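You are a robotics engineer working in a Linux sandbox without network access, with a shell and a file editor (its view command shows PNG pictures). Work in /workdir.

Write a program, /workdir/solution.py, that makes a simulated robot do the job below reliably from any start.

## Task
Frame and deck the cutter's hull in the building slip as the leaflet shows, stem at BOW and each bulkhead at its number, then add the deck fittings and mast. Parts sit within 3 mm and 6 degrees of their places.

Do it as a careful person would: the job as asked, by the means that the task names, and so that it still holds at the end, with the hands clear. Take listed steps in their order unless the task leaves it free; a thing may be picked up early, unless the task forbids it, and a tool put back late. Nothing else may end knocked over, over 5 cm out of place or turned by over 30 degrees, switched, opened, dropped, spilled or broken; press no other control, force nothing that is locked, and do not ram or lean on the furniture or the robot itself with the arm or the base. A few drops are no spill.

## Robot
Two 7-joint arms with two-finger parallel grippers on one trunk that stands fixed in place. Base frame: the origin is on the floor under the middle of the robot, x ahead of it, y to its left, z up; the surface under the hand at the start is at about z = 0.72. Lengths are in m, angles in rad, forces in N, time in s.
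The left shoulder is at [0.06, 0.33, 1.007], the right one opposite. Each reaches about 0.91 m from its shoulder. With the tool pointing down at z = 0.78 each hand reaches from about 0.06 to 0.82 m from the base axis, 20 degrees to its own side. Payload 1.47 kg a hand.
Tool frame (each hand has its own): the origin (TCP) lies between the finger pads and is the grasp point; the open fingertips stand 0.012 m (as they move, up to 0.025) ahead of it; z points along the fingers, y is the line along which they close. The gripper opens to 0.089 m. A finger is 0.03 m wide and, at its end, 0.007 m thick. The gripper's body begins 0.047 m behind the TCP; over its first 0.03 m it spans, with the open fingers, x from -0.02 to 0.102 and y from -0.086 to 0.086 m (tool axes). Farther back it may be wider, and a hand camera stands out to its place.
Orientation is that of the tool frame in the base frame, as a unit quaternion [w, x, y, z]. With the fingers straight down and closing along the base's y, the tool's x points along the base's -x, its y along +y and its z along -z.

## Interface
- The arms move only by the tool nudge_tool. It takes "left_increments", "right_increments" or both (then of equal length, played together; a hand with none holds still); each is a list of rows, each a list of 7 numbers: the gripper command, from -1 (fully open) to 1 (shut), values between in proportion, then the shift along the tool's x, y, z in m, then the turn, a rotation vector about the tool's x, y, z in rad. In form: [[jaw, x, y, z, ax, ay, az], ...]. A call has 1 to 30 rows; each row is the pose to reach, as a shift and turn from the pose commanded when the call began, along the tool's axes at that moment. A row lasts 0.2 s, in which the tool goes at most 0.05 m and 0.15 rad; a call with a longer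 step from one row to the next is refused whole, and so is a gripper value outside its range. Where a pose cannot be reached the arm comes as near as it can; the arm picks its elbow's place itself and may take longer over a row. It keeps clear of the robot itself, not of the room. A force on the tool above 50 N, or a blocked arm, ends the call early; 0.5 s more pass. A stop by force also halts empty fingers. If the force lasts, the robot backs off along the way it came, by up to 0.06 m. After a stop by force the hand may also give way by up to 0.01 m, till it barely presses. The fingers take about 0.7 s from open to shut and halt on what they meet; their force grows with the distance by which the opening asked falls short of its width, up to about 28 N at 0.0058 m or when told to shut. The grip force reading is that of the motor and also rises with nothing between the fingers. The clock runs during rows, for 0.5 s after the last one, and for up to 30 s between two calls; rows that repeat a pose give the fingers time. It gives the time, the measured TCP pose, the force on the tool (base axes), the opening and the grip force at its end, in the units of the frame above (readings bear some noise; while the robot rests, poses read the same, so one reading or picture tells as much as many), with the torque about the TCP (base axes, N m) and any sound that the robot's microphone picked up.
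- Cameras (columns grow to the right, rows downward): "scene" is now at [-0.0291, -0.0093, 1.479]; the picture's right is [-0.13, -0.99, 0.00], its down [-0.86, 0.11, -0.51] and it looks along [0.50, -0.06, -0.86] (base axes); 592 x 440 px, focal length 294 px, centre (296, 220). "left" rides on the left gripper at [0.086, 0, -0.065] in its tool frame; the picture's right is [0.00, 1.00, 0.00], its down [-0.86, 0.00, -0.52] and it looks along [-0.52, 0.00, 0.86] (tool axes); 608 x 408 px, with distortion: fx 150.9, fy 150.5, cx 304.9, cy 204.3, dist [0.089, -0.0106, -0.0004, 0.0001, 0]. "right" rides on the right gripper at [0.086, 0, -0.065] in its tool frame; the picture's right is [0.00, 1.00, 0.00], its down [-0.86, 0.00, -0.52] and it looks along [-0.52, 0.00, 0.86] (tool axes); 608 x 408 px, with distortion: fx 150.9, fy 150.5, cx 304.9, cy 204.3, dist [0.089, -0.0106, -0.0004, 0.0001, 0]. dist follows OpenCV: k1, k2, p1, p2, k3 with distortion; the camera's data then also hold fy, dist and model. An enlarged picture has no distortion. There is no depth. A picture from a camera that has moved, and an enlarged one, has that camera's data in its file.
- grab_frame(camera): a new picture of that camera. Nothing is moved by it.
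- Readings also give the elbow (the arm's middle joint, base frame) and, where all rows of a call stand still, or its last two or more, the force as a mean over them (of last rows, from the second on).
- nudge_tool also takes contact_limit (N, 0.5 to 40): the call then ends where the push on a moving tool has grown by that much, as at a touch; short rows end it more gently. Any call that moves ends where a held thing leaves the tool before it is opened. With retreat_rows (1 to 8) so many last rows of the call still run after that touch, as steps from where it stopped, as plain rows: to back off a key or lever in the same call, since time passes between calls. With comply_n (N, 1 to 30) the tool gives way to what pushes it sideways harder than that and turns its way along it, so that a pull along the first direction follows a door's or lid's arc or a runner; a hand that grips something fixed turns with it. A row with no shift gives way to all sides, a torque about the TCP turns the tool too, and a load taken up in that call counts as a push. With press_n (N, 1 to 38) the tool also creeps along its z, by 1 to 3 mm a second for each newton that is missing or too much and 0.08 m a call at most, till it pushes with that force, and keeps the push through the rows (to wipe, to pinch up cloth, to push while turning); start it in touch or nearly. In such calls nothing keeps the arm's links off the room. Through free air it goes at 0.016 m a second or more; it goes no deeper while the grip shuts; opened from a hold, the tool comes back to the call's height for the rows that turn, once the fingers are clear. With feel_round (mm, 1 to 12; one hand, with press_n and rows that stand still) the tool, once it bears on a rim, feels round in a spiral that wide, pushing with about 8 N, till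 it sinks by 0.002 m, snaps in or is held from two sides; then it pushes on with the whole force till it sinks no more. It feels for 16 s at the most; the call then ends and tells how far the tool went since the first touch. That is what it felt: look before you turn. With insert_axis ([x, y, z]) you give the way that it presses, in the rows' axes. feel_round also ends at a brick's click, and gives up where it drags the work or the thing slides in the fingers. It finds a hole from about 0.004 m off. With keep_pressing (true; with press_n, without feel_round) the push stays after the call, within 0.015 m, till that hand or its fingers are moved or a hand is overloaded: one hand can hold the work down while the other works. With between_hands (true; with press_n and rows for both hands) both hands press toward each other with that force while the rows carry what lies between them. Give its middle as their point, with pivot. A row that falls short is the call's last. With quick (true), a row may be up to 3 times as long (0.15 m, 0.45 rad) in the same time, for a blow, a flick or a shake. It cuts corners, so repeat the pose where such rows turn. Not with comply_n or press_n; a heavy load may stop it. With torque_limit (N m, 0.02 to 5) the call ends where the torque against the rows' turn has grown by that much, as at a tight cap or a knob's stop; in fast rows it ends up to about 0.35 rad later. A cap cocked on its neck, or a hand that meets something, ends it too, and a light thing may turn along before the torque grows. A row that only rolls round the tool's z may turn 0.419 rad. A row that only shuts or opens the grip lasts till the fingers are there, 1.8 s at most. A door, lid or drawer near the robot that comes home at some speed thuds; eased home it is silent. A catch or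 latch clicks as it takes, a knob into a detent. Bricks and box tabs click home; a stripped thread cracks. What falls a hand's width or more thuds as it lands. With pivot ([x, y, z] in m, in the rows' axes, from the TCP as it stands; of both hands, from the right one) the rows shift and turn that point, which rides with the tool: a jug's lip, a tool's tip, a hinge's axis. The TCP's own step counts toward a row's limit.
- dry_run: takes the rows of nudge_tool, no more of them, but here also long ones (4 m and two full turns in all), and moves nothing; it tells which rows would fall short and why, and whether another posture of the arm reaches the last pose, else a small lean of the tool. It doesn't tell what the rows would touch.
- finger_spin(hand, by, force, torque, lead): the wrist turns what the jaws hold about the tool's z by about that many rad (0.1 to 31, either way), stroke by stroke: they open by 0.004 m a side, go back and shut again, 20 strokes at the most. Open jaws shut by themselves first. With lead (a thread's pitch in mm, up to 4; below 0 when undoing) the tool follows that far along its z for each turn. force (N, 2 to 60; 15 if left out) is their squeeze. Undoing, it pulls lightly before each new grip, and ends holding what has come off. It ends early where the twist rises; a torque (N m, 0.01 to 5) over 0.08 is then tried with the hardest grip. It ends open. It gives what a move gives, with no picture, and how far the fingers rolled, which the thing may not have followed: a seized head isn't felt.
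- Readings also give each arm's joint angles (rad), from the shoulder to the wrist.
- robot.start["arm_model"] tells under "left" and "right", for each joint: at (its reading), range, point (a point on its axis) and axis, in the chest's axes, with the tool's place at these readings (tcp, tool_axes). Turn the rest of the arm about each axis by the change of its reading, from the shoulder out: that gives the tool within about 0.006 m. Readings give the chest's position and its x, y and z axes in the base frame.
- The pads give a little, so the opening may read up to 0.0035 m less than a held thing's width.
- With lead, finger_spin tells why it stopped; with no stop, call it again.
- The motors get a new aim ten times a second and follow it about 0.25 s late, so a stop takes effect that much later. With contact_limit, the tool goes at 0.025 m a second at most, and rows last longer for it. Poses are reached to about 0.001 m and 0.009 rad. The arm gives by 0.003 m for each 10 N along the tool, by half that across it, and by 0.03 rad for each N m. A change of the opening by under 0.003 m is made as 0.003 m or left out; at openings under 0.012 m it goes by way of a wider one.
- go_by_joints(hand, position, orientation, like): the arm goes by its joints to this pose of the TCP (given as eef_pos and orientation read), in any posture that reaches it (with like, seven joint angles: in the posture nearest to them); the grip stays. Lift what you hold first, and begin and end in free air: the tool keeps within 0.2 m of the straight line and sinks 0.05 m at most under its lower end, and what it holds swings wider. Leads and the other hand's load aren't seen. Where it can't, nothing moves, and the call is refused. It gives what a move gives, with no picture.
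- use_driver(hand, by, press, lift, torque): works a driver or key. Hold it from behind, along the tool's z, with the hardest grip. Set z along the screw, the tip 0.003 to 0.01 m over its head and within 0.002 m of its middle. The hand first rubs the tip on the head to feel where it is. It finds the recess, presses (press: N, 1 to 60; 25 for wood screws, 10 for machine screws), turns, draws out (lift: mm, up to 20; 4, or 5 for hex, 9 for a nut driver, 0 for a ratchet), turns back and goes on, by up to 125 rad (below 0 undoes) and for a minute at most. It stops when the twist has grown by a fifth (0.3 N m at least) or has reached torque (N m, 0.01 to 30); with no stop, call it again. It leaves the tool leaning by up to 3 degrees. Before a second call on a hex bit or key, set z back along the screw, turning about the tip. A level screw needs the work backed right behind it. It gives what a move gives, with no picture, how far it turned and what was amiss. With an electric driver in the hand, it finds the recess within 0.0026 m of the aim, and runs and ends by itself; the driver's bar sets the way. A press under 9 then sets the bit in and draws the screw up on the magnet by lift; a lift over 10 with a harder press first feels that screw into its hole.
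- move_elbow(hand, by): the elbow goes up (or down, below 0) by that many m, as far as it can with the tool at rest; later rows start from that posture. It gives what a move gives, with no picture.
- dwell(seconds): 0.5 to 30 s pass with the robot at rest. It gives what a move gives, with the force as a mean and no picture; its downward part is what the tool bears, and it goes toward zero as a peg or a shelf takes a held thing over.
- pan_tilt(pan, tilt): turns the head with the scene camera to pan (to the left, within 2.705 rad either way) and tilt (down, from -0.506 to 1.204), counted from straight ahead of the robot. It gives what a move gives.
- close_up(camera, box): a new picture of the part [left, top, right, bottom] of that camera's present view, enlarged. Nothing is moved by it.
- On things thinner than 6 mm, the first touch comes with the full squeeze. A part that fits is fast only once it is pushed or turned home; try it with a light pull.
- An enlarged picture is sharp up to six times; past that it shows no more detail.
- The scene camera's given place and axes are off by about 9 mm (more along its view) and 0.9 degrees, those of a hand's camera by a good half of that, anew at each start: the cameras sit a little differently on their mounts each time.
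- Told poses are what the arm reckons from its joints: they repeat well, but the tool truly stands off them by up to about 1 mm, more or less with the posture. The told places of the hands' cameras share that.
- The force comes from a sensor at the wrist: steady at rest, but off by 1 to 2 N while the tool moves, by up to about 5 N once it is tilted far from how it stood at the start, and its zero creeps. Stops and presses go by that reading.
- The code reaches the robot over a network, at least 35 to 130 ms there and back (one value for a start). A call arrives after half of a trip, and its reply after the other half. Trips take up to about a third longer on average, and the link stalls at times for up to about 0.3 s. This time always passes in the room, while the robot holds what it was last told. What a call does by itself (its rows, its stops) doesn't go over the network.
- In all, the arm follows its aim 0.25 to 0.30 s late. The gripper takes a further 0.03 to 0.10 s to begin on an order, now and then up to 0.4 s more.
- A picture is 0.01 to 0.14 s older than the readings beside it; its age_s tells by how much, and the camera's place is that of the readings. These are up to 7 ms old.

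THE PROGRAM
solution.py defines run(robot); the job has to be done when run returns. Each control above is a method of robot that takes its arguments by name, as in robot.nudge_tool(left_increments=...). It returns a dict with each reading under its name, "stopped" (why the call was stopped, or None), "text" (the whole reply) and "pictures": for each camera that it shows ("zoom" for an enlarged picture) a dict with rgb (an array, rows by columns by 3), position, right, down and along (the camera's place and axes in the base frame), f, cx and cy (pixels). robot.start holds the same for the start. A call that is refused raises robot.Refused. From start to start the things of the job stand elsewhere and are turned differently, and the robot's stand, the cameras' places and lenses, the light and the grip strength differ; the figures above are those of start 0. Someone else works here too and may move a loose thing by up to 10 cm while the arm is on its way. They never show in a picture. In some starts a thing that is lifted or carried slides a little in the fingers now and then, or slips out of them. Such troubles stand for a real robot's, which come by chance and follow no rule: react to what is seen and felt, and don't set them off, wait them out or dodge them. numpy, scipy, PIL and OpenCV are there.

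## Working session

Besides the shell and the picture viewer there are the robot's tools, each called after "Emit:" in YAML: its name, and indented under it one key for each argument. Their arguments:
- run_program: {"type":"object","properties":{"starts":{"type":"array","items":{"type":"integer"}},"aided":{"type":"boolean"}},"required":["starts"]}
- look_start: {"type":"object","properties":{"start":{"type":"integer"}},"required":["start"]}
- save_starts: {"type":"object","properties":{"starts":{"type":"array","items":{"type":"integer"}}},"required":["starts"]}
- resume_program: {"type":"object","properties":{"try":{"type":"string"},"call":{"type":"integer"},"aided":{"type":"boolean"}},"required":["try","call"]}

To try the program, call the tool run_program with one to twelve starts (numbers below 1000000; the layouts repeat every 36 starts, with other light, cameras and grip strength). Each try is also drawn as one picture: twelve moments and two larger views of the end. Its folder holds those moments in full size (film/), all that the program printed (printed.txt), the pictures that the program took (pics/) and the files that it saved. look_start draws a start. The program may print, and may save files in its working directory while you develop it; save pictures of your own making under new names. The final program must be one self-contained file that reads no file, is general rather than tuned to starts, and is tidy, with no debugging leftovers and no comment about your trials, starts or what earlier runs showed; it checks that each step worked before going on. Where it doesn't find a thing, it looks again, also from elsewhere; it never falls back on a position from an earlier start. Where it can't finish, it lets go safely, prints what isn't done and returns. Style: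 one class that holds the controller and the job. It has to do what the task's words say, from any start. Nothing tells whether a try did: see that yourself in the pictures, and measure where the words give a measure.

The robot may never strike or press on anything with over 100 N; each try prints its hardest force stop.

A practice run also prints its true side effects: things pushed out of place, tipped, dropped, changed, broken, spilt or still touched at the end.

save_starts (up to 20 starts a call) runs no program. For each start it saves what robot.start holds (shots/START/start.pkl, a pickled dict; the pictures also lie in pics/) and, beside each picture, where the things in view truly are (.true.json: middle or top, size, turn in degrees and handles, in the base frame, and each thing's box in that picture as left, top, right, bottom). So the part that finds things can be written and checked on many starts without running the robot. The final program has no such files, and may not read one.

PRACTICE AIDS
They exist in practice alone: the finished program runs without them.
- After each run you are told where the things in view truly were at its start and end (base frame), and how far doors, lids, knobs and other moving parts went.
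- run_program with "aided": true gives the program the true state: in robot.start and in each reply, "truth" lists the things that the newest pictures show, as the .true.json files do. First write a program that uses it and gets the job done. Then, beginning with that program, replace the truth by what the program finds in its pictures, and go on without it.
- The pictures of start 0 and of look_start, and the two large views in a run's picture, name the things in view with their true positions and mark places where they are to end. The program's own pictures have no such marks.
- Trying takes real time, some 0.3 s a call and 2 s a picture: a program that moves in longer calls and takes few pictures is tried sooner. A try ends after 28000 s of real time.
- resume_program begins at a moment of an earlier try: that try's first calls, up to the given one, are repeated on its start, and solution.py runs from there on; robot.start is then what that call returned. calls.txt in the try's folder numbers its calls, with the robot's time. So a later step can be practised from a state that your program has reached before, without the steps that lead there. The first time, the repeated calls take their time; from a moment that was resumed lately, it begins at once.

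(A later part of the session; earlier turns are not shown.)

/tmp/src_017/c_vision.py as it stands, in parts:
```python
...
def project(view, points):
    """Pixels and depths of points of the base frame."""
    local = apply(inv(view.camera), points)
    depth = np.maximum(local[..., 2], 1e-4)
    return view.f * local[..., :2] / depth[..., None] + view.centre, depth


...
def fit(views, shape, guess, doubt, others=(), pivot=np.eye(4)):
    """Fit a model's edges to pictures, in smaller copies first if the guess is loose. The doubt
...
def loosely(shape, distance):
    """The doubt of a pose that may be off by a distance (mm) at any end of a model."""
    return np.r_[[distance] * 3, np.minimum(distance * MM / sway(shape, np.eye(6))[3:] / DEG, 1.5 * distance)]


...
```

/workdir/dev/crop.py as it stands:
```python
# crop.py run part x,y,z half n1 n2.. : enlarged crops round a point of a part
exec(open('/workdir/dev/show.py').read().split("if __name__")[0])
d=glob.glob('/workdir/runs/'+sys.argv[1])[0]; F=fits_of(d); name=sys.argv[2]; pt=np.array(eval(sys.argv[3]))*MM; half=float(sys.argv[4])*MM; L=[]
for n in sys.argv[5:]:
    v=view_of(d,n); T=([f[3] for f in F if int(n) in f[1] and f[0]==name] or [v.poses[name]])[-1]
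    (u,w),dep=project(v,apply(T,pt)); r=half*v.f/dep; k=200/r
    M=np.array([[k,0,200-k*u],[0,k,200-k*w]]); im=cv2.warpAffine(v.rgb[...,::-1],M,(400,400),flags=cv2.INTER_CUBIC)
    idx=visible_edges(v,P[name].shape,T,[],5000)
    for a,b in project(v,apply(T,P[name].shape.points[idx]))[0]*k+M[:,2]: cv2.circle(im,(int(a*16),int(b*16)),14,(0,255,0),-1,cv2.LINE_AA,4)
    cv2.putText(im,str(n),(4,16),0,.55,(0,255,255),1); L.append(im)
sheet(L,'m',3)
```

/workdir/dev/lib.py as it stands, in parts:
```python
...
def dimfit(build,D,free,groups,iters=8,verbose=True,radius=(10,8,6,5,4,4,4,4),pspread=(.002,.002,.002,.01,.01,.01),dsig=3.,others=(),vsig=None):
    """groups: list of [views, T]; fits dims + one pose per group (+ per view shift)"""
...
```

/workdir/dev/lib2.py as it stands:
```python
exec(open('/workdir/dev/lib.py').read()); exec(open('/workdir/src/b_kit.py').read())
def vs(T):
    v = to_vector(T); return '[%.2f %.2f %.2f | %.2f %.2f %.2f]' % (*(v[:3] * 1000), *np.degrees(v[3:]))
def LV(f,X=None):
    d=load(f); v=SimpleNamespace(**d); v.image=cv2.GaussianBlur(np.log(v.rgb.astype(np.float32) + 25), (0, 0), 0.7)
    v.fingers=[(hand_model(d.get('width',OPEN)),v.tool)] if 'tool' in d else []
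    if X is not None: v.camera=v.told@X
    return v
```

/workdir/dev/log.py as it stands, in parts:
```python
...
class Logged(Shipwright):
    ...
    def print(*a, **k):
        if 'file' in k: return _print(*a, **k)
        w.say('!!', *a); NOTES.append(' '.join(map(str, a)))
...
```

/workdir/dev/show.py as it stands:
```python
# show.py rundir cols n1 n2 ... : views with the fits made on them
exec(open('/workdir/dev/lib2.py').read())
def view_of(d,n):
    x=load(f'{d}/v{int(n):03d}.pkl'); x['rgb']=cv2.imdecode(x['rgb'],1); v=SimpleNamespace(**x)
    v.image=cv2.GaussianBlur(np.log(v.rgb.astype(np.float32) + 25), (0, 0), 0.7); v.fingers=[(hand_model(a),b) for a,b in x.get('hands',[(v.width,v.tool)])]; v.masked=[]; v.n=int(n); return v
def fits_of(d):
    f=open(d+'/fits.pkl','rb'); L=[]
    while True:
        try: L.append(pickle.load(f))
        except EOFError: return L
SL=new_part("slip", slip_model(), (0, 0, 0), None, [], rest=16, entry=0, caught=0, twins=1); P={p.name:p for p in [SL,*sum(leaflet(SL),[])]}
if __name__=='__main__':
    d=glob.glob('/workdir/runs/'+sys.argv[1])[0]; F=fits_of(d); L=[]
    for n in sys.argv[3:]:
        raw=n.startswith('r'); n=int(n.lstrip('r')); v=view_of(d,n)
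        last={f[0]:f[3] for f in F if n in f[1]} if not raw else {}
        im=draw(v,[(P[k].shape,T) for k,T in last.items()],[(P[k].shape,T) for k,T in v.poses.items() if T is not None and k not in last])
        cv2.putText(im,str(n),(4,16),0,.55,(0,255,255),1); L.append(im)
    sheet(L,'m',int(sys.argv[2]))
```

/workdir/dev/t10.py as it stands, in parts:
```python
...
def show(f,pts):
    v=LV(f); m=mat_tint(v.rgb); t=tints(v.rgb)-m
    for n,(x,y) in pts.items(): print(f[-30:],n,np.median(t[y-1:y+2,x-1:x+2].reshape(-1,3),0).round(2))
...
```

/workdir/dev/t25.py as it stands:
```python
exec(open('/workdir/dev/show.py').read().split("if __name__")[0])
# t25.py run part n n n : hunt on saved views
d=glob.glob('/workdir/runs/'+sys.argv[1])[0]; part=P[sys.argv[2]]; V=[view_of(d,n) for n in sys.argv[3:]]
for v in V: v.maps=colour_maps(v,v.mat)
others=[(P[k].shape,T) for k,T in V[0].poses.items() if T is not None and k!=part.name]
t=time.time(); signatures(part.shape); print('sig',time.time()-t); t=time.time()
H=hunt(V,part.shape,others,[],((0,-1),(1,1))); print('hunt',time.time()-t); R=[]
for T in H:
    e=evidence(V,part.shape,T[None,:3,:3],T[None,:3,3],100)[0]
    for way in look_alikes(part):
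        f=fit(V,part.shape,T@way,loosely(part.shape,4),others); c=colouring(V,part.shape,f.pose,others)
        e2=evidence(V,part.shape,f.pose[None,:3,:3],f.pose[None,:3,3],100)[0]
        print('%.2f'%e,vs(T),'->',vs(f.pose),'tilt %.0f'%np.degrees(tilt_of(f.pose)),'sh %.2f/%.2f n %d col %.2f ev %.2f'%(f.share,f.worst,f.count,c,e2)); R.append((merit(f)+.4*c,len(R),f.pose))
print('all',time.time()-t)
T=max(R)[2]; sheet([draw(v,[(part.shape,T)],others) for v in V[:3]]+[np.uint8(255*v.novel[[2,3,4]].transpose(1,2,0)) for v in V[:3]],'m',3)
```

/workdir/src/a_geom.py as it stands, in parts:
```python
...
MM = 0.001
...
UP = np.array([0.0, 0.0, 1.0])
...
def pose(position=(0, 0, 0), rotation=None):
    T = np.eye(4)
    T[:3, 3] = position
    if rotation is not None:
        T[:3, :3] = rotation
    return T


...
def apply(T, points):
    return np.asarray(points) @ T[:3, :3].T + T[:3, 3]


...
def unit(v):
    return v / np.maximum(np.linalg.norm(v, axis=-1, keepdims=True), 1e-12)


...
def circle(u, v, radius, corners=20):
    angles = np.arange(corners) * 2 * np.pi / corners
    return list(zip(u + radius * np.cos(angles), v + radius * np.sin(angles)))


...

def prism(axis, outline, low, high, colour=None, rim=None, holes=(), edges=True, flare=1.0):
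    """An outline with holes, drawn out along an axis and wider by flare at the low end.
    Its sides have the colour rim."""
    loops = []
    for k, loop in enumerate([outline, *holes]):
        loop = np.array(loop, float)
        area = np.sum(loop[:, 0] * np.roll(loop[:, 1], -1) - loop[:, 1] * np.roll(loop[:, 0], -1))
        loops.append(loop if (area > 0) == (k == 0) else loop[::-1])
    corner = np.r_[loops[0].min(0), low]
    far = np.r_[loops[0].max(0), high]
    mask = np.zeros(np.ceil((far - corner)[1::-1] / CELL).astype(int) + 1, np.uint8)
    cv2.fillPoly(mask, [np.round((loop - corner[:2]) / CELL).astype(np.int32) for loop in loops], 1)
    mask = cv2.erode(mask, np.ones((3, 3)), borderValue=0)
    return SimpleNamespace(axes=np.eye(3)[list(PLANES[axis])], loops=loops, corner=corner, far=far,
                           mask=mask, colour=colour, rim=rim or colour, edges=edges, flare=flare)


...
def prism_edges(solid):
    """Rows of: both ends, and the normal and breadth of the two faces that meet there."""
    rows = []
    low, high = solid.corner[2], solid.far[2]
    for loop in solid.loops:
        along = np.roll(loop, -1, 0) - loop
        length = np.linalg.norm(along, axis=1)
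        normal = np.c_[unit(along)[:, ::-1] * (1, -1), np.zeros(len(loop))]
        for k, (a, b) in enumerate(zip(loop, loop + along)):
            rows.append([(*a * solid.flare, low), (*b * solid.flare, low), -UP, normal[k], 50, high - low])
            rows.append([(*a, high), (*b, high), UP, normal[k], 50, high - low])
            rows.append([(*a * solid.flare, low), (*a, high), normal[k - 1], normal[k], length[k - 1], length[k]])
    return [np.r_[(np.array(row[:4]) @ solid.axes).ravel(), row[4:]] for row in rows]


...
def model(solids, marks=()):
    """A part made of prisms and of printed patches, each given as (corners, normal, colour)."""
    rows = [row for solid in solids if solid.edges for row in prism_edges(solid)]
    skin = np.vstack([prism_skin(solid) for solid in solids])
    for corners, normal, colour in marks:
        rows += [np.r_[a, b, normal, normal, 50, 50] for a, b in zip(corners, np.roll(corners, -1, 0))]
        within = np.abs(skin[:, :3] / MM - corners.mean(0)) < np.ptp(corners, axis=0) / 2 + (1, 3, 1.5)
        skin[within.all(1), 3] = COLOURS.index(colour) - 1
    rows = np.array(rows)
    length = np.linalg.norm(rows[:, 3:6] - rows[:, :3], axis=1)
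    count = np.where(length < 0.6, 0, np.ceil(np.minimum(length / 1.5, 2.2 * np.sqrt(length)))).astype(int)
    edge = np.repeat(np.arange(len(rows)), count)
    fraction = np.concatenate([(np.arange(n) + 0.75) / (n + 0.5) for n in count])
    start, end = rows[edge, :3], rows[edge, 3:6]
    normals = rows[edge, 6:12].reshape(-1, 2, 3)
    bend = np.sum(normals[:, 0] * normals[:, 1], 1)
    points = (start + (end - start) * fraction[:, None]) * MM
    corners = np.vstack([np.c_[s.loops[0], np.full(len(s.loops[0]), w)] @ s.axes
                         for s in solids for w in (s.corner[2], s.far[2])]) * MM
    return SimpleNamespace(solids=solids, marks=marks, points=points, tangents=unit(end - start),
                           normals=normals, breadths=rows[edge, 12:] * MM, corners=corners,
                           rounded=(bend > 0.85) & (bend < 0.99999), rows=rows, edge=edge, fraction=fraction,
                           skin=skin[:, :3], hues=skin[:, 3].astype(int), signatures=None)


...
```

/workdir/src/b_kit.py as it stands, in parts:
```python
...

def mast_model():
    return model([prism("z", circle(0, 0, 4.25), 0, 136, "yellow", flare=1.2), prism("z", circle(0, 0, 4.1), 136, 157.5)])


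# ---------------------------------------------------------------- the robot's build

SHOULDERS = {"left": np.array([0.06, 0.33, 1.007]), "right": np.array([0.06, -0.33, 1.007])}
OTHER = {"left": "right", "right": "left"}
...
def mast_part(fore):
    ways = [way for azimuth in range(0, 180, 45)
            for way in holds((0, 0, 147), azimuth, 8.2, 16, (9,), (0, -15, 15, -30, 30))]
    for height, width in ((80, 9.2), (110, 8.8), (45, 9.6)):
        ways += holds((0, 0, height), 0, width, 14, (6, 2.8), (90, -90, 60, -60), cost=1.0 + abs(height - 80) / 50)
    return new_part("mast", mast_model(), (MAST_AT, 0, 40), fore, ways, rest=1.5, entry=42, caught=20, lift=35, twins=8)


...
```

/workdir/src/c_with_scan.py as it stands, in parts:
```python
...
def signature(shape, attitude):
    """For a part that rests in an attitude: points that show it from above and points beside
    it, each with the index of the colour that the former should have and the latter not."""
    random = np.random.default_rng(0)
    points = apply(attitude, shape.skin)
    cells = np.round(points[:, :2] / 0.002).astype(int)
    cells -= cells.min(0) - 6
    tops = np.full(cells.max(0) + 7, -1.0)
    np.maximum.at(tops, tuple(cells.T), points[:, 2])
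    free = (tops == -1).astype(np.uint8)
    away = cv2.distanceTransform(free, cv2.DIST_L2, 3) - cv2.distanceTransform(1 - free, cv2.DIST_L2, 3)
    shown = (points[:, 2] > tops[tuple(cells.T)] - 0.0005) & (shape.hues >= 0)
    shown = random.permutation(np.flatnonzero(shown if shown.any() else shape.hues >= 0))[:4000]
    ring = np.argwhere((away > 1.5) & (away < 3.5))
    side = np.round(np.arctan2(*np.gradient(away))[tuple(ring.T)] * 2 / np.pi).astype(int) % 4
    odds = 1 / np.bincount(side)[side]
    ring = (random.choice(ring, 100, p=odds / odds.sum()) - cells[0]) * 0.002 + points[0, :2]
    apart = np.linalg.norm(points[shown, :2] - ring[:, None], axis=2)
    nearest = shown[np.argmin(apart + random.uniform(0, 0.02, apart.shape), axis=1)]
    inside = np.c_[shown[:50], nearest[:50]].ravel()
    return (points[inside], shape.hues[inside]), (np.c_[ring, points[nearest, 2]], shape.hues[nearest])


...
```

View /workdir/pics/m.png

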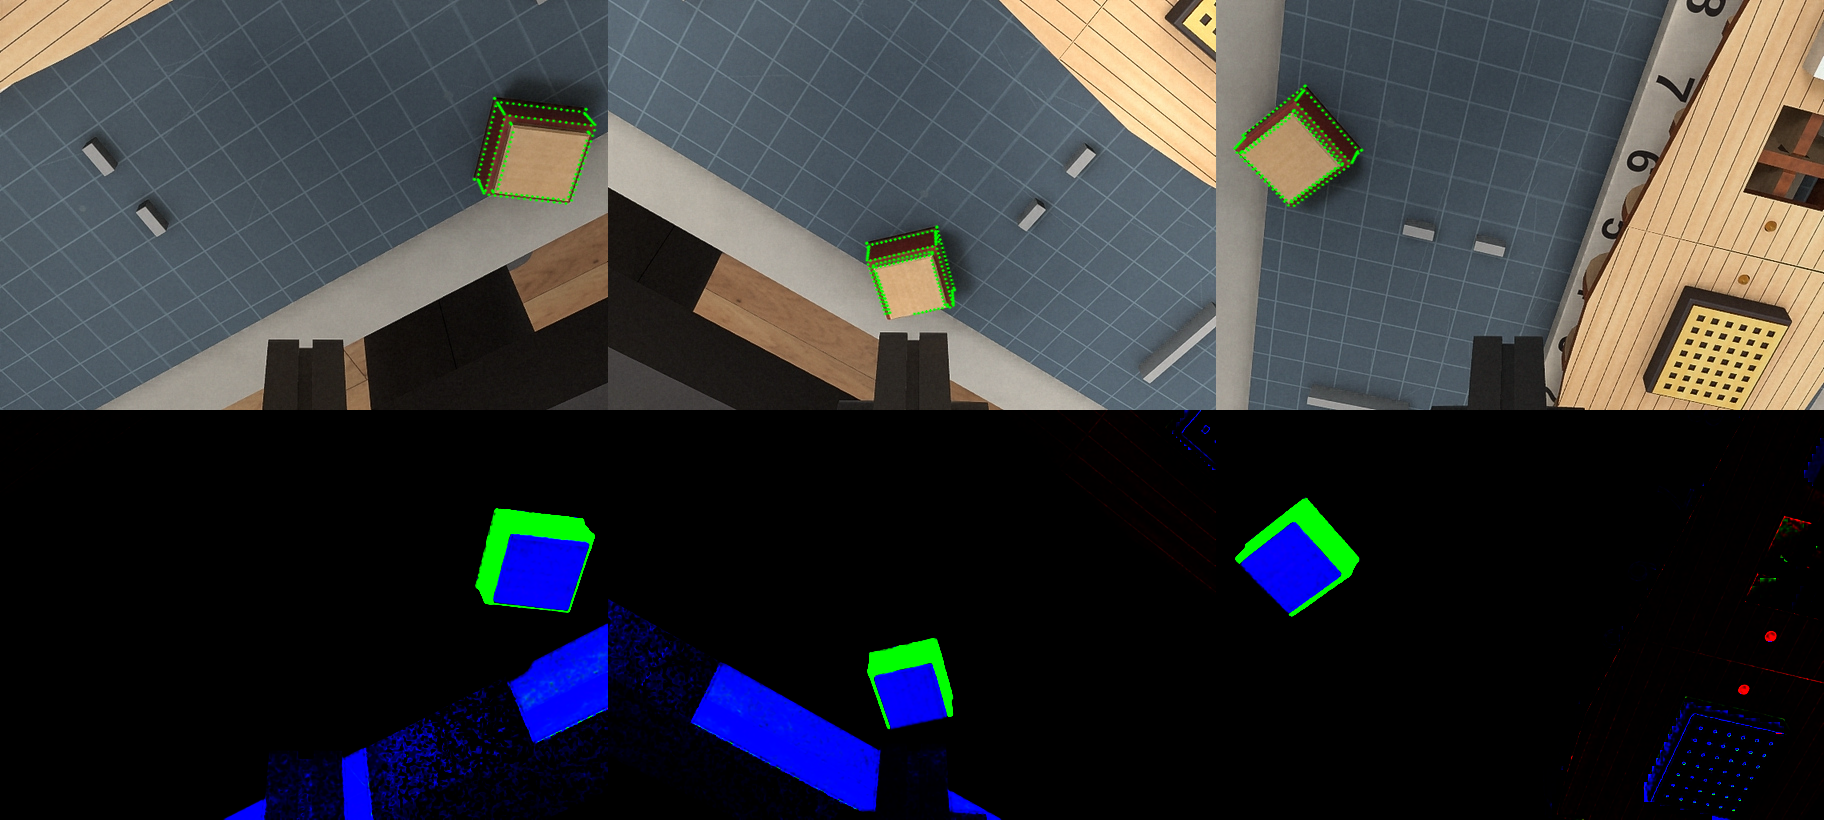

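```bash
cd /workdir && export OMP_NUM_THREADS=1; grep -n "slipped" -A6 runs/015_start15/log.txt | cut -c1-200 | head -12; grep -h "make_out" runs/015_start{0,15,29}/log.txt | head -30 | cut -c1-170
```

```text
107: 345  573.4 !! the bulkhead 2 slipped from the fingers.
108- 355  586.8 make_out bulkhead 2 -> bulkhead 2 v[72, 73, 74] [637.56 22.38 786.37 | 0.24 -6.95 90.87] tilt 6 sh 0.30/0.24 col 0.08
109- 367  606.5 make_out bulkhead 2 -> bulkhead 2 v[76, 77, 78] [637.75 39.14 782.20 | -11.52 2.30 86.62] tilt 11 sh 0.26/0.18 col 0.04
110- 377  624.0 make_out bulkhead 2 -> bulkhead 2 v[79, 80, 81] [647.74 30.95 793.08 | -5.63 11.44 104.92] tilt 11 sh 0.24/0.22 col 0.06
111- 433  702.6 make_out bulkhead 2 -> bulkhead 2 v[90, 91, 92] [486.25 451.72 782.42 | 1.40 7.44 -0.92] tilt 8 sh 0.24/0.13 col 0.76
112- 444  721.4 make_out bulkhead 2 -> bulkhead 2 v[93, 94, 95] [503.03 456.99 785.65 | -5.76 13.13 -164.82] tilt 10 sh 0.19/0.11 col 0.74
113- 453  739.4 make_out bulkhead 2 -> bulkhead 2 v[96, 97, 98] [646.29 49.02 786.43 | -2.35 -5.74 -101.44] tilt 5 sh 0.24/0.16 col 0.29
 103  168.7 make_out grating -> grating v[27, 28, 29] [241.76 -418.79 734.23 | -0.01 -0.12 -100.07] tilt 0 sh 0.94/0.91 col 0.84
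 116  196.7 make_out companion -> companion v[30, 31, 32] [250.08 110.87 734.23 | 0.03 -0.52 -140.73] tilt 0 sh 0.75/0.69 col 0.90
 127  222.1 make_out windlass -> windlass v[33, 34, 35] [309.60 -471.79 734.05 | 0.11 -0.07 -134.31] tilt 0 sh 0.84/0.77 col 0.80
 137  246.6 make_out skylight -> skylight v[36, 37, 38] [229.90 38.55 730.27 | 4.67 -29.27 17.87] tilt 30 sh 0.97/0.96 col 0.70
 108  179.3 make_out mast -> mast v[25, 26, 27] [736.15 -400.66 731.53 | 0.40 -0.05 -39.58] tilt 0 sh 0.65/0.68 col 0.82
 121  203.4 make_out grating -> grating v[28, 29, 30] [461.00 -588.21 731.77 | 13.37 3.51 -29.75] tilt 14 sh 0.92/0.90 col 0.86
 133  229.2 make_out companion -> companion v[31, 32, 33] [437.27 -42.57 733.39 | 10.98 -21.18 -53.21] tilt 23 sh 0.84/0.78 col 0.94
 145  255.9 make_out windlass -> windlass v[34, 35, 36] [413.40 -484.16 732.10 | 138.23 16.33 -101.14] tilt 108 sh 0.85/0.84 col 0.87
 158  285.5 make_out skylight -> skylight v[37, 38, 39] [467.16 90.83 733.58 | 0.36 -0.36 75.37] tilt 0 sh 0.79/0.69 col 0.66
 355  586.8 make_out bulkhead 2 -> bulkhead 2 v[72, 73, 74] [637.56 22.38 786.37 | 0.24 -6.95 90.87] tilt 6 sh 0.30/0.24 col 0.08
 367  606.5 make_out bulkhead 2 -> bulkhead 2 v[76, 77, 78] [637.75 39.14 782.20 | -11.52 2.30 86.62] tilt 11 sh 0.26/0.18 col 0.04
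 377  624.0 make_out bulkhead 2 -> bulkhead 2 v[79, 80, 81] [647.74 30.95 793.08 | -5.63 11.44 104.92] tilt 11 sh 0.24/0.22 col 0.06
 433  702.6 make_out bulkhead 2 -> bulkhead 2 v[90, 91, 92] [486.25 451.72 782.42 | 1.40 7.44 -0.92] tilt 8 sh 0.24/0.13 col 0.76
 444  721.4 make_out bulkhead 2 -> bulkhead 2 v[93, 94, 95] [503.03 456.99 785.65 | -5.76 13.13 -164.82] tilt 10 sh 0.19/0.11 col 0.74
 453  739.4 make_out bulkhead 2 -> bulkhead 2 v[96, 97, 98] [646.29 49.02 786.43 | -2.35 -5.74 -101.44] tilt 5 sh 0.24/0.16 col 0.29
 465  759.1 make_out bulkhead 2 -> bulkhead 2 v[99, 100, 101] [610.06 42.51 785.89 | -2.38 -3.41 -88.65] tilt 4 sh 0.27/0.25 col 0.08
 516  828.9 make_out bulkhead 2 -> bulkhead 2 v[110, 111, 112] [646.60 40.30 771.25 | -3.28 4.38 114.35] tilt 5 sh 0.22/0.19 col 0.07
 531  854.9 make_out bulkhead 2 -> bulkhead 2 v[113, 114, 115] [430.44 397.03 791.59 | 3.64 3.42 -109.90] tilt 4 sh 0.20/0.15 col 0.56
 544  877.2 make_out bulkhead 2 -> bulkhead 2 v[116, 117, 118] [571.98 16.78 776.98 | -0.62 5.10 -68.31] tilt 5 sh 0.23/0.21 col 0.00
 556  897.5 make_out bulkhead 2 -> bulkhead 2 v[119, 120, 121] [638.38 40.62 780.85 | 1.07 5.67 97.90] tilt 5 sh 0.24/0.13 col 0.06
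 601  958.4 make_out bulkhead 2 -> bulkhead 2 v[130, 131, 132] [669.03 4.55 782.52 | 2.10 2.39 -93.75] tilt 3 sh 0.27/0.17 col 0.10
 613  978.3 make_out bulkhead 2 -> bulkhead 2 v[133, 134, 135] [570.29 20.77 785.89 | -7.34 -10.21 -89.86] tilt 11 sh 0.28/0.23 col 0.00
 629 1005.8 make_out bulkhead 2 -> bulkhead 2 v[136, 137, 138] [599.34 420.63 778.81 | -0.63 6.04 -0.72] tilt 6 sh 0.26/0.24 col 0.71
 104  175.0 make_out aft deck -> aft deck v[25, 26, 27] [356.73 -452.63 746.19 | -0.04 0.14 -90.18] tilt 0 sh 0.92/0.89 col 0.79
 115  195.9 make_out mast -> mast v[28, 29, 30] [584.90 -501.01 731.05 | -0.10 0.16 -160.84] tilt 0 sh 0.58/0.60 col 0.80
 124  212.6 make_out mast -> mast v[31, 32, 33] [356.56 -582.95 723.21 | -1.36 2.85 111.72] tilt 3 sh 0.32/0.28 col 0.60
 134  233.6 make_out grating -> grating v[34, 35, 36] [337.48 -570.37 734.58 | 0.04 -0.02 -81.04] tilt 0 sh 0.88/0.90 col 0.87
 143  254.1 make_out companion -> companion v[37, 38, 39] [311.90 -267.70 734.32 | 0.03 -0.01 13.73] tilt 0 sh 0.84/0.80 col 0.86
 154  278.4 make_out windlass -> windlass v[40, 41, 42] [475.14 -499.26 733.97 | -0.00 0.01 -90.17] tilt 0 sh 0.87/0.83 col 0.82
 164  302.3 make_out skylight -> skylight v[43, 44, 45] [332.48 -66.11 733.92 | -0.20 -0.11 -159.02] tilt 0 sh 0.98/0.97 col 0.61
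```

```bash
cd /workdir && export OMP_NUM_THREADS=1; (python3 dev/t25.py 015_start15 "windlass" 34 35 36 | cut -c1-190 > /tmp/a.txt; python3 dev/t25.py 015_start15 companion 31 32 33 | cut -c1-190 >> /tmp/a.txt ) & python3 dev/t25.py 015_start15 "mast" 25 26 27 | cut -c1-190; wait; cat /tmp/a.txt;  python3 dev/t25.py 015_start15 "bulkhead 2" 72 73 74 | cut -c1-190
```

```text
sig 0.7382307052612305
hunt 6.814228057861328
0.80 [734.56 -404.40 727.55 | -0.23 1.05 117.29] -> [736.07 -400.54 731.52 | 0.11 -0.50 115.88] tilt 0 sh 0.65/0.67 n 346 col 0.79 ev 0.67
0.68 [734.51 -401.11 749.46 | 3.04 1.85 -56.33] -> [735.91 -401.44 755.26 | 0.13 -0.10 -57.24] tilt 0 sh 0.55/0.55 n 372 col 0.75 ev 0.60
0.65 [736.53 -394.25 720.96 | 2.78 0.33 -29.76] -> [736.13 -400.57 731.52 | 0.43 -0.08 -26.92] tilt 0 sh 0.65/0.67 n 348 col 0.81 ev 0.68
0.64 [734.50 -393.43 733.55 | 3.56 1.78 -26.24] -> [736.06 -400.58 731.53 | 0.41 -0.04 -30.00] tilt 0 sh 0.65/0.68 n 344 col 0.82 ev 0.68
0.64 [735.83 -401.13 759.38 | 0.14 0.32 -1.17] -> [735.81 -401.48 755.40 | 0.06 -0.06 -2.38] tilt 0 sh 0.55/0.53 n 372 col 0.74 ev 0.64
0.64 [734.46 -401.94 740.41 | -1.92 -2.77 -132.81] -> [735.73 -402.55 731.58 | -0.21 -0.47 -132.63] tilt 0 sh 0.64/0.64 n 346 col 0.79 ev 0.63
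all 10.941805362701416
sig 0.46501946449279785
hunt 6.590120553970337
0.90 [412.84 -484.27 731.91 | 141.21 17.40 -96.94] -> [413.40 -484.16 732.11 | 138.23 16.32 -101.14] tilt 108 sh 0.86/0.84 n 627 col 0.87 ev 0.85
0.90 [412.84 -484.27 731.91 | 141.21 17.40 -96.94] -> [411.74 -486.02 734.07 | 80.81 -63.59 -57.15] tilt 97 sh 0.31/0.23 n 568 col 0.62 ev 0.21
0.82 [412.93 -483.89 730.59 | 11.84 -104.10 12.39] -> [413.40 -484.16 732.10 | 12.63 -107.04 9.26] tilt 108 sh 0.86/0.84 n 627 col 0.87 ev 0.82
0.82 [412.93 -483.89 730.59 | 11.84 -104.10 12.39] -> [411.66 -486.39 733.96 | -67.39 -84.22 76.81] tilt 96 sh 0.36/0.28 n 579 col 0.65 ev 0.23
0.66 [415.02 -483.54 738.17 | 122.45 1.86 -83.37] -> [414.43 -482.85 733.29 | 133.93 18.03 -97.54] tilt 107 sh 0.37/0.34 n 612 col 0.76 ev 0.69
0.66 [415.02 -483.54 738.17 | 122.45 1.86 -83.37] -> [411.90 -479.50 738.17 | 66.66 -63.99 -29.17] tilt 91 sh 0.26/0.21 n 614 col 0.51 ev 0.11
0.63 [414.91 -485.18 738.14 | 25.97 -100.26 -16.26] -> [413.40 -484.16 732.11 | 12.66 -107.04 9.22] tilt 108 sh 0.85/0.83 n 627 col 0.88 ev 0.82
0.63 [414.91 -485.18 738.14 | 25.97 -100.26 -16.26] -> [411.14 -477.33 740.39 | -50.27 -86.37 52.66] tilt 95 sh 0.27/0.21 n 459 col 0.59 ev 0.20
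0.46 [397.07 -487.00 749.59 | 173.95 28.77 24.02] -> [400.25 -485.01 750.04 | 170.40 39.62 12.44] tilt 171 sh 0.25/0.22 n 548 col 0.53 ev 0.22
0.46 [397.07 -487.00 749.59 | 173.95 28.77 24.02] -> [396.92 -491.91 748.55 | -143.27 107.26 -15.87] tilt 170 sh 0.28/0.18 n 525 col 0.30 ev -0.09
0.45 [359.07 -536.39 765.49 | 163.66 20.15 -38.23] -> [352.73 -537.20 767.35 | 157.34 2.51 -76.09] tilt 128 sh 0.49/0.48 n 84 col 0.67 ev 0.24
0.45 [359.07 -536.39 765.49 | 163.66 20.15 -38.23] -> [363.70 -531.45 776.19 | 103.98 -102.30 -22.16] tilt 143 sh 0.28/0.24 n 137 col 0.55 ev 0.20
all 14.027297019958496
sig 0.8084499835968018
hunt 6.167750358581543
0.89 [436.62 -41.70 730.79 | -19.68 -16.78 123.02] -> [437.28 -42.57 733.39 | -25.14 -13.03 124.03] tilt 23 sh 0.84/0.78 n 379 col 0.94 ev 0.76
0.89 [436.62 -41.70 730.79 | -19.68 -16.78 123.02] -> [436.68 -42.29 733.19 | 29.37 -5.03 -142.64] tilt 23 sh 0.52/0.28 n 357 col 0.93 ev 0.71
0.85 [436.30 -42.09 730.81 | 2.32 -24.19 35.29] -> [436.70 -42.27 733.18 | -3.85 -22.64 34.49] tilt 23 sh 0.53/0.29 n 360 col 0.94 ev 0.68
0.85 [436.30 -42.09 730.81 | 2.32 -24.19 35.29] -> [437.28 -42.57 733.39 | -25.13 -13.04 124.03] tilt 23 sh 0.84/0.78 n 379 col 0.94 ev 0.76
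0.83 [434.16 -41.56 728.08 | 10.63 -2.84 -62.37] -> [437.28 -42.57 733.40 | 10.98 -21.18 -53.20] tilt 23 sh 0.84/0.78 n 378 col 0.94 ev 0.85
0.83 [434.16 -41.56 728.08 | 10.63 -2.84 -62.37] -> [436.81 -42.20 733.24 | -3.77 -22.83 34.31] tilt 23 sh 0.52/0.30 n 361 col 0.94 ev 0.68
0.82 [435.86 -42.05 730.82 | 29.45 0.03 -143.18] -> [436.68 -42.36 733.23 | 29.28 -5.15 -142.56] tilt 22 sh 0.54/0.30 n 356 col 0.93 ev 0.70
0.82 [435.86 -42.05 730.82 | 29.45 0.03 -143.18] -> [437.28 -42.57 733.39 | 10.99 -21.18 -53.20] tilt 23 sh 0.84/0.78 n 379 col 0.94 ev 0.85
0.80 [438.10 -43.25 733.80 | 6.12 -31.40 -48.04] -> [437.28 -42.57 733.39 | 10.98 -21.19 -53.20] tilt 23 sh 0.84/0.78 n 379 col 0.94 ev 0.85
0.80 [438.10 -43.25 733.80 | 6.12 -31.40 -48.04] -> [436.63 -42.39 733.20 | -4.03 -22.41 34.72] tilt 22 sh 0.52/0.27 n 356 col 0.94 ev 0.66
0.79 [427.93 -42.86 732.75 | -13.56 17.77 -53.17] -> [429.36 -48.05 734.30 | -40.19 2.07 -58.71] tilt 38 sh 0.37/0.34 n 300 col 0.87 ev 0.71
0.79 [427.93 -42.86 732.75 | -13.56 17.77 -53.17] -> [430.03 -47.19 731.03 | -14.41 20.20 30.79] tilt 25 sh 0.37/0.34 n 233 col 0.86 ev 0.73
all 13.357114553451538
sig 0.5881059169769287
hunt 5.381961822509766
0.68 [649.48 28.03 814.73 | -0.71 -0.05 -90.45] -> [650.20 27.99 815.96 | 0.07 -0.02 -90.29] tilt 0 sh 0.92/0.92 n 730 col 0.91 ev 0.68
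0.65 [649.94 28.46 817.77 | -8.51 -6.37 90.48] -> [650.20 27.99 815.96 | -0.04 -0.08 89.71] tilt 0 sh 0.92/0.92 n 731 col 0.92 ev 0.70
0.60 [651.51 27.57 812.33 | 4.25 4.90 89.03] -> [650.21 27.99 815.96 | -0.00 -0.05 89.71] tilt 0 sh 0.92/0.92 n 731 col 0.91 ev 0.70
0.56 [676.19 29.01 774.59 | 83.71 82.74 60.73] -> [675.69 27.60 774.66 | 85.68 85.45 56.36] tilt 113 sh 0.35/0.29 n 687 col 0.76 ev 0.45
0.50 [671.23 24.41 771.69 | -92.46 87.82 -58.09] -> [673.68 27.73 773.70 | -94.42 94.64 -49.16] tilt 125 sh 0.34/0.27 n 721 col 0.77 ev 0.38
0.49 [622.89 19.42 775.46 | -91.24 -78.65 70.25] -> [620.58 13.45 777.78 | -96.77 -73.74 77.87] tilt 107 sh 0.49/0.32 n 617 col 0.36 ev 0.30
all 8.957091331481934
```

View /workdir/pics/m.png

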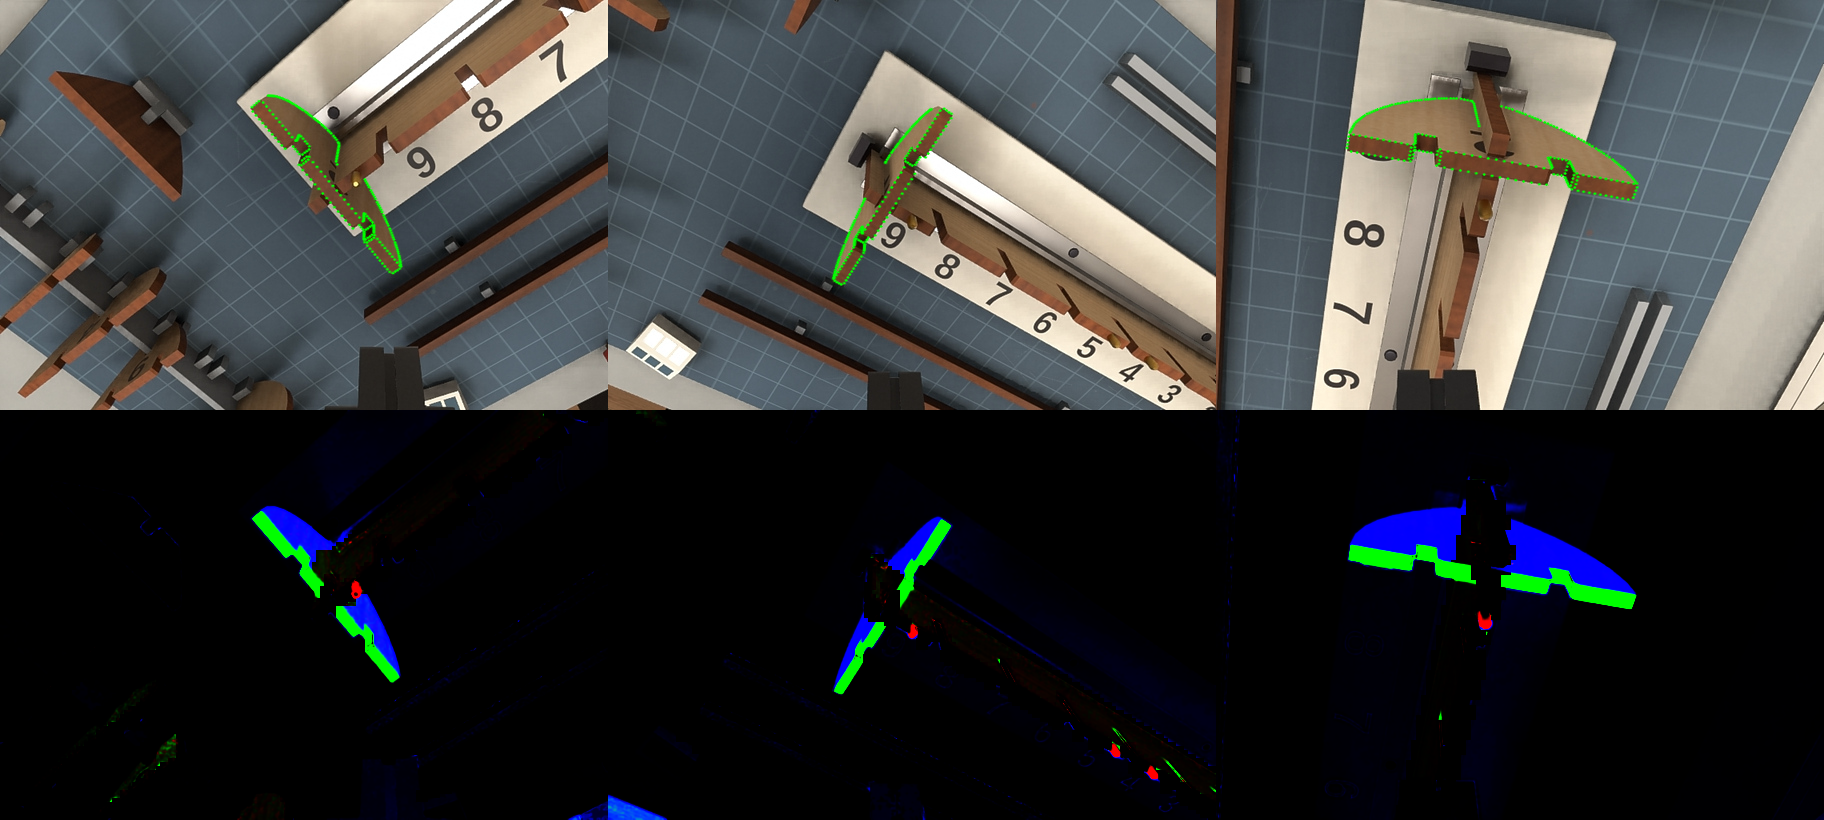

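```bash
cd /workdir && export OMP_NUM_THREADS=1; python3 dev/crop.py 015_start29 mast "0,0,140" 25 28 29 30; cp pics/m.png pics/m1.png; python3 dev/crop.py 015_start29 mast "0,0,30" 45 28 29 30; python3 -c "
import cv2,numpy as np
cv2.imwrite('pics/m.png',np.vstack([cv2.imread('pics/m1.png'),cv2.imread('pics/m.png')]))"
```

```text
(no output)
```

View /workdir/pics/m.png

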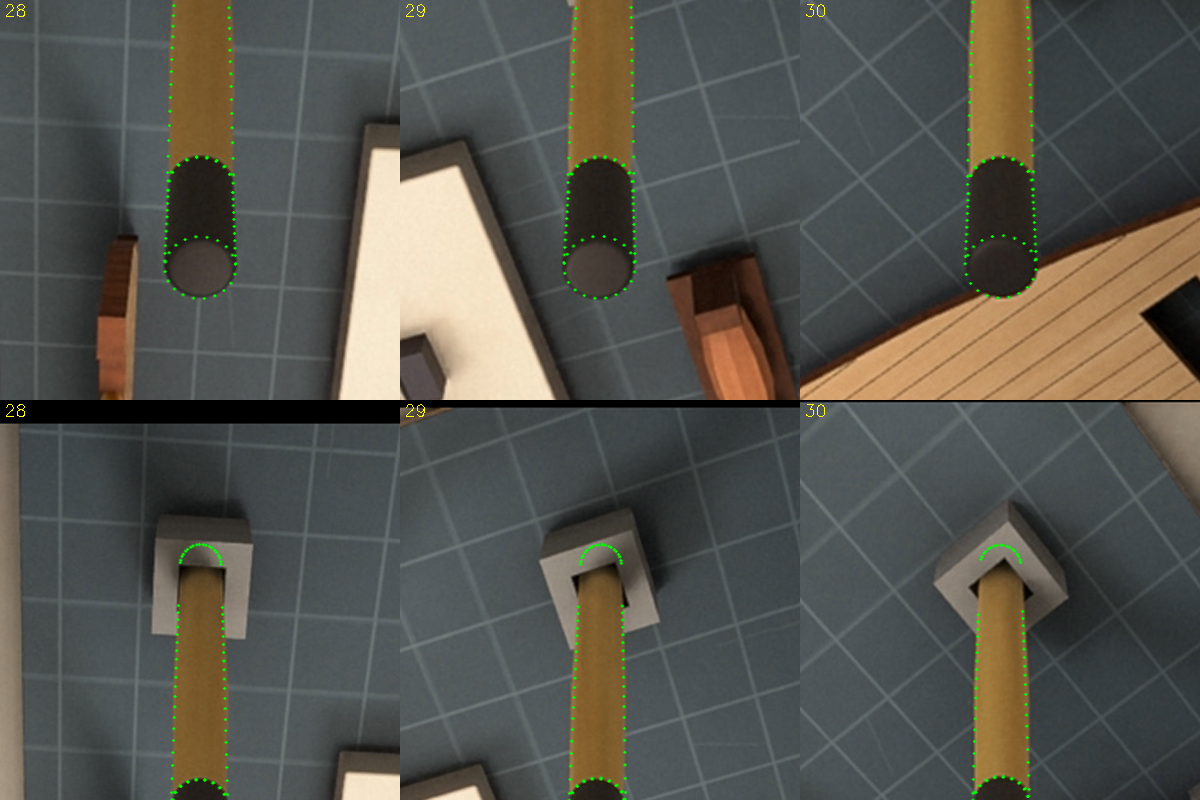

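```bash
cd /workdir && export OMP_NUM_THREADS=1; cat > dev/t26.py <<'EOF'
exec(open('/workdir/dev/show.py').read().split("if __name__")[0])
def build(D): return model([prism("z", circle(0, 0, D['r1']), 0, D['h1'], "yellow", flare=D['r0']/D['r1']), prism("z", circle(0, 0, D['r2']), D['h1'], 157.5), prism("z", circle(0,0,5.6), -0.5, 12, "yellow", edges=False)])
G=[]
for d,ns in (('015_start29',(28,29,30)),('015_start15',(25,26,27))):
    d='/workdir/runs/'+d; V=[view_of(d,n) for n in ns]; T=[f[3] for f in fits_of(d) if ns[0] in f[1]][-1]; G.append([V,T])
D=dimfit(build,dict(r0=5.1,r1=4.25,r2=4.1,h1=136),['r0','r1','r2','h1'],G,radius=(5,4,3,3,3,3,3,3))
sh=build(D)
for V,T in G:
    f=fit(V,sh,T,loosely(sh,2)); print(vs(f.pose),f.share,f.worst)
    # radius profile
    for v in V:
        out=[]
        for z in range(15,156,10):
            c=apply(f.pose,(0,0,z*MM)); side=unit(np.cross(f.pose[:3,2],v.camera[:3,3]-c)); s=np.arange(-8,8.01,.05)
            px=project(v,c+s[:,None]*side*MM)[0].astype(np.float32); col=cv2.remap(v.image,px[None],None,cv2.INTER_CUBIC)[0]
            g=np.linalg.norm(np.gradient(cv2.GaussianBlur(col,(0,0),.01,sigmaY=2),axis=0),axis=1); n=len(s)//2
            out.append((s[n+60+g[n+60:n+130].argmax()]-s[n-130+g[n-130:n-60].argmax()])/2)
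        print(np.round(out,2))
EOF
python3 dev/t26.py
```

```text
r0=5.84(0.07) r1=4.22(0.04) r2=4.18(0.02) h1=136.46(0.18)
share 0.74 rms 0.57
[584.96 -501.22 730.65 | -0.09 0.02 -159.87] 0.6710002251889308 0.6737482
[5.57 5.47 5.17 4.95 4.87 5.07 5.   4.8  4.87 4.65 4.32 4.2  4.1  4.12 4.12]
[5.85 5.7  5.55 4.87 5.02 5.6  5.15 5.   4.9  4.7  4.55 4.3  4.05 4.1  4.1 ]
[5.35 5.7  4.95 4.85 5.2  5.12 5.15 5.17 4.95 4.72 4.55 4.32 4.   4.05 4.05]
[735.87 -401.52 731.21 | 0.03 -0.06 -39.49] 0.7023982812907533 0.7329412
[5.6  5.5  5.3  4.92 4.95 5.   5.07 5.02 4.8  4.52 4.42 4.25 4.15 4.17 4.15]
[5.32 5.25 5.35 4.82 4.9  5.07 5.1  5.07 4.92 4.72 4.5  4.27 4.12 4.17 4.15]
[5.67 5.62 4.97 5.   4.97 5.1  5.07 5.07 4.92 4.72 4.5  4.32 5.75 5.1  4.15]
```

```bash
cd /workdir && python3 - <<'EOF'
p='/workdir/src/a_geom.py'; s=open(p).read()
s=s.replace('''def prism(axis, outline, low, high, colour=None, rim=None, holes=(), edges=True, flare=1.0):
    """An outline with holes, drawn out along an axis and wider by flare at the low end.
    Its sides have the colour rim."""''','''def prism(axis, outline, low, high, colour=None, rim=None, holes=(), edges=("low", "high", "side"), flare=1.0):
    """An outline with holes, drawn out along an axis and wider by flare at the low end.
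    Its sides have the colour rim, and only the edges named show as lines."""''')
s=s.replace('''            rows.append([(*a * solid.flare, low), (*b * solid.flare, low), -UP, normal[k], 50, high - low])
            rows.append([(*a, high), (*b, high), UP, normal[k], 50, high - low])
            rows.append([(*a * solid.flare, low), (*a, high), normal[k - 1], normal[k], length[k - 1], length[k]])
''','''            foot = (*a * solid.flare, low)
            edges = {"low": [foot, (*b * solid.flare, low), -UP, normal[k], 50, high - low],
                     "high": [(*a, high), (*b, high), UP, normal[k], 50, high - low],
                     "side": [foot, (*a, high), normal[k - 1], normal[k], length[k - 1], length[k]]}
            rows += [edges[name] for name in solid.edges]
''')
s=s.replace("for solid in solids if solid.edges for row","for solid in solids for row")
open(p,'w').write(s)
p='/workdir/src/b_kit.py'; s=open(p).read()
s=s.replace("edges=False","edges=()")
a=s.index('def mast_model'); b=s.index("# ---------------------------------------------------------------- the robot's build")
s=s[:a]+'''def mast_model():
    return model([prism("z", circle(0, 0, 5.03), 0, 88, "yellow", edges=["side"]),
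                  prism("z", circle(0, 0, 4.12), 88, 136.3, "yellow", edges=["side"], flare=1.22),
                  prism("z", circle(0, 0, 4.12), 136.3, 157.5)])


'''+s[b:]
s=s.replace("((80, 9.2), (110, 8.8), (45, 9.6))","((75, 10), (105, 9.7), (45, 10))").replace("abs(height - 80)","abs(height - 75)")
open(p,'w').write(s)
EOF
export OMP_NUM_THREADS=1; python3 dev/t25.py 015_start15 "mast" 25 26 27 | cut -c1-190 & python3 dev/t25.py 015_start29 "mast" 28 29 30 | cut -c1-190; wait
```

```text
Traceback (most recent call last):
  File "/workdir/dev/t25.py", line 6, in <module>
    t=time.time(); signatures(part.shape); print('sig',time.time()-t); t=time.time()
                   ~~~~~~~~~~^^^^^^^^^^^^
  File "<string>", line 131, in signatures
  File "<string>", line 68, in signature
ValueError: all the input array dimensions except for the concatenation axis must match exactly, but along dimension 0, the array at index 0 has size 12 and the array at index 1 has size 50
Traceback (most recent call last):
  File "/workdir/dev/t25.py", line 6, in <module>
    t=time.time(); signatures(part.shape); print('sig',time.time()-t); t=time.time()
                   ~~~~~~~~~~^^^^^^^^^^^^
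  File "<string>", line 131, in signatures
  File "<string>", line 68, in signature
ValueError: all the input array dimensions except for the concatenation axis must match exactly, but along dimension 0, the array at index 0 has size 12 and the array at index 1 has size 50
```

```bash
cd /workdir && sed -i 's/inside = np.c_\[shown\[:50\], nearest\[:50\]\].ravel()/inside = np.c_[np.resize(shown, 50), nearest[:50]].ravel()/' src/c_with_scan.py
export OMP_NUM_THREADS=1; python3 dev/t25.py 015_start15 "mast" 25 26 27 | cut -c1-190 & python3 dev/t25.py 015_start29 "mast" 28 29 30 | cut -c1-190; wait
```

```text
sig 0.6939654350280762
hunt 5.461342811584473
0.66 [584.51 -495.13 724.26 | 1.30 -3.23 133.16] -> [584.97 -501.12 730.77 | 0.10 -0.04 138.61] tilt 0 sh 0.85/0.88 n 324 col 0.64 ev 0.51
0.64 [580.47 -503.86 730.70 | -0.87 2.02 6.40] -> [585.01 -501.04 730.79 | 0.08 0.06 6.61] tilt 0 sh 0.84/0.85 n 324 col 0.64 ev 0.54
0.61 [579.31 -503.62 738.52 | -5.17 -0.12 -165.62] -> [585.00 -501.18 730.84 | -0.09 0.08 -164.87] tilt 0 sh 0.84/0.87 n 326 col 0.66 ev 0.54
0.60 [582.68 -501.06 750.45 | -2.93 0.63 -160.28] -> [585.00 -501.17 743.12 | -0.13 0.03 -155.42] tilt 0 sh 0.62/0.57 n 344 col 0.60 ev 0.39
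0.57 [577.50 -509.39 719.98 | 4.23 6.36 152.36] -> [584.84 -501.11 709.54 | 0.13 -0.02 146.79] tilt 0 sh 0.65/0.53 n 295 col 0.59 ev 0.47
0.56 [583.98 -500.86 886.23 | -36.69 176.18 0.50] -> [584.09 -501.34 882.16 | -39.63 174.90 -0.12] tilt 179 sh 0.51/0.53 n 252 col 0.61 ev 0.42
all 7.624554872512817
sig 0.6084799766540527
hunt 5.422943115234375
0.68 [735.88 -401.91 722.42 | 0.13 -0.45 44.61] -> [735.86 -401.41 731.30 | 0.03 -0.07 46.12] tilt 0 sh 0.86/0.84 n 301 col 0.66 ev 0.57
0.61 [732.14 -404.04 736.15 | -1.59 1.60 -149.42] -> [735.86 -401.44 731.31 | 0.09 0.03 -147.41] tilt 0 sh 0.87/0.89 n 300 col 0.68 ev 0.61
0.57 [734.07 -403.48 747.34 | -2.21 -1.39 -144.93] -> [735.86 -401.48 731.32 | 0.09 0.00 -146.53] tilt 0 sh 0.87/0.89 n 301 col 0.68 ev 0.60
0.56 [732.94 -412.58 737.62 | -6.73 3.18 14.44] -> [735.85 -401.54 731.28 | -0.01 -0.06 15.03] tilt 0 sh 0.86/0.89 n 301 col 0.68 ev 0.54
0.56 [736.35 -401.08 757.45 | -0.05 0.21 37.42] -> [735.84 -401.98 755.18 | -0.15 -0.07 32.38] tilt 0 sh 0.50/0.37 n 336 col 0.56 ev 0.49
0.54 [726.03 -390.14 728.63 | 5.35 8.05 -36.16] -> [717.05 -392.05 733.59 | 1.51 7.86 -32.32] tilt 8 sh 0.35/0.24 n 244 col 0.22 ev -0.11
all 7.82013463973999
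```

```bash
cd /workdir && python3 - <<'EOF'
import cv2,numpy as np,json
L=[cv2.imread(f'runs/018_start0/pics/{n}.png') for n in ('165_left','166_right')]+[cv2.imread('start0/pics/000_right.png'),cv2.imread('start0/pics/000_left.png')]
cv2.imwrite('pics/m.png',np.vstack([np.hstack(L[:2]),np.hstack(L[2:])]))
print(open('start0/pics/000_right.json').read()); print(open('start0/pics/000_scene.json').read())
EOF
```

```text
{"position": [0.36, -0.1205, 1.0752], "right": [-0.0014, 1.0, 0.0027], "down": [0.8552, -0.0003, 0.5184], "along": [0.5184, 0.003, -0.8552], "f": 150.9, "cx": 304.9, "cy": 204.3, "fy": 150.5, "dist": [0.089, -0.0106, -0.0004, 0.0001, 0], "model": "radial", "age_s": 0.042}
{"position": [-0.0291, -0.0093, 1.479], "right": [-0.1265, -0.992, 0.0], "down": [-0.8557, 0.1092, -0.5058], "along": [0.5017, -0.064, -0.8627], "f": 294.4, "cx": 296.0, "cy": 220.0, "age_s": 0.032}
```

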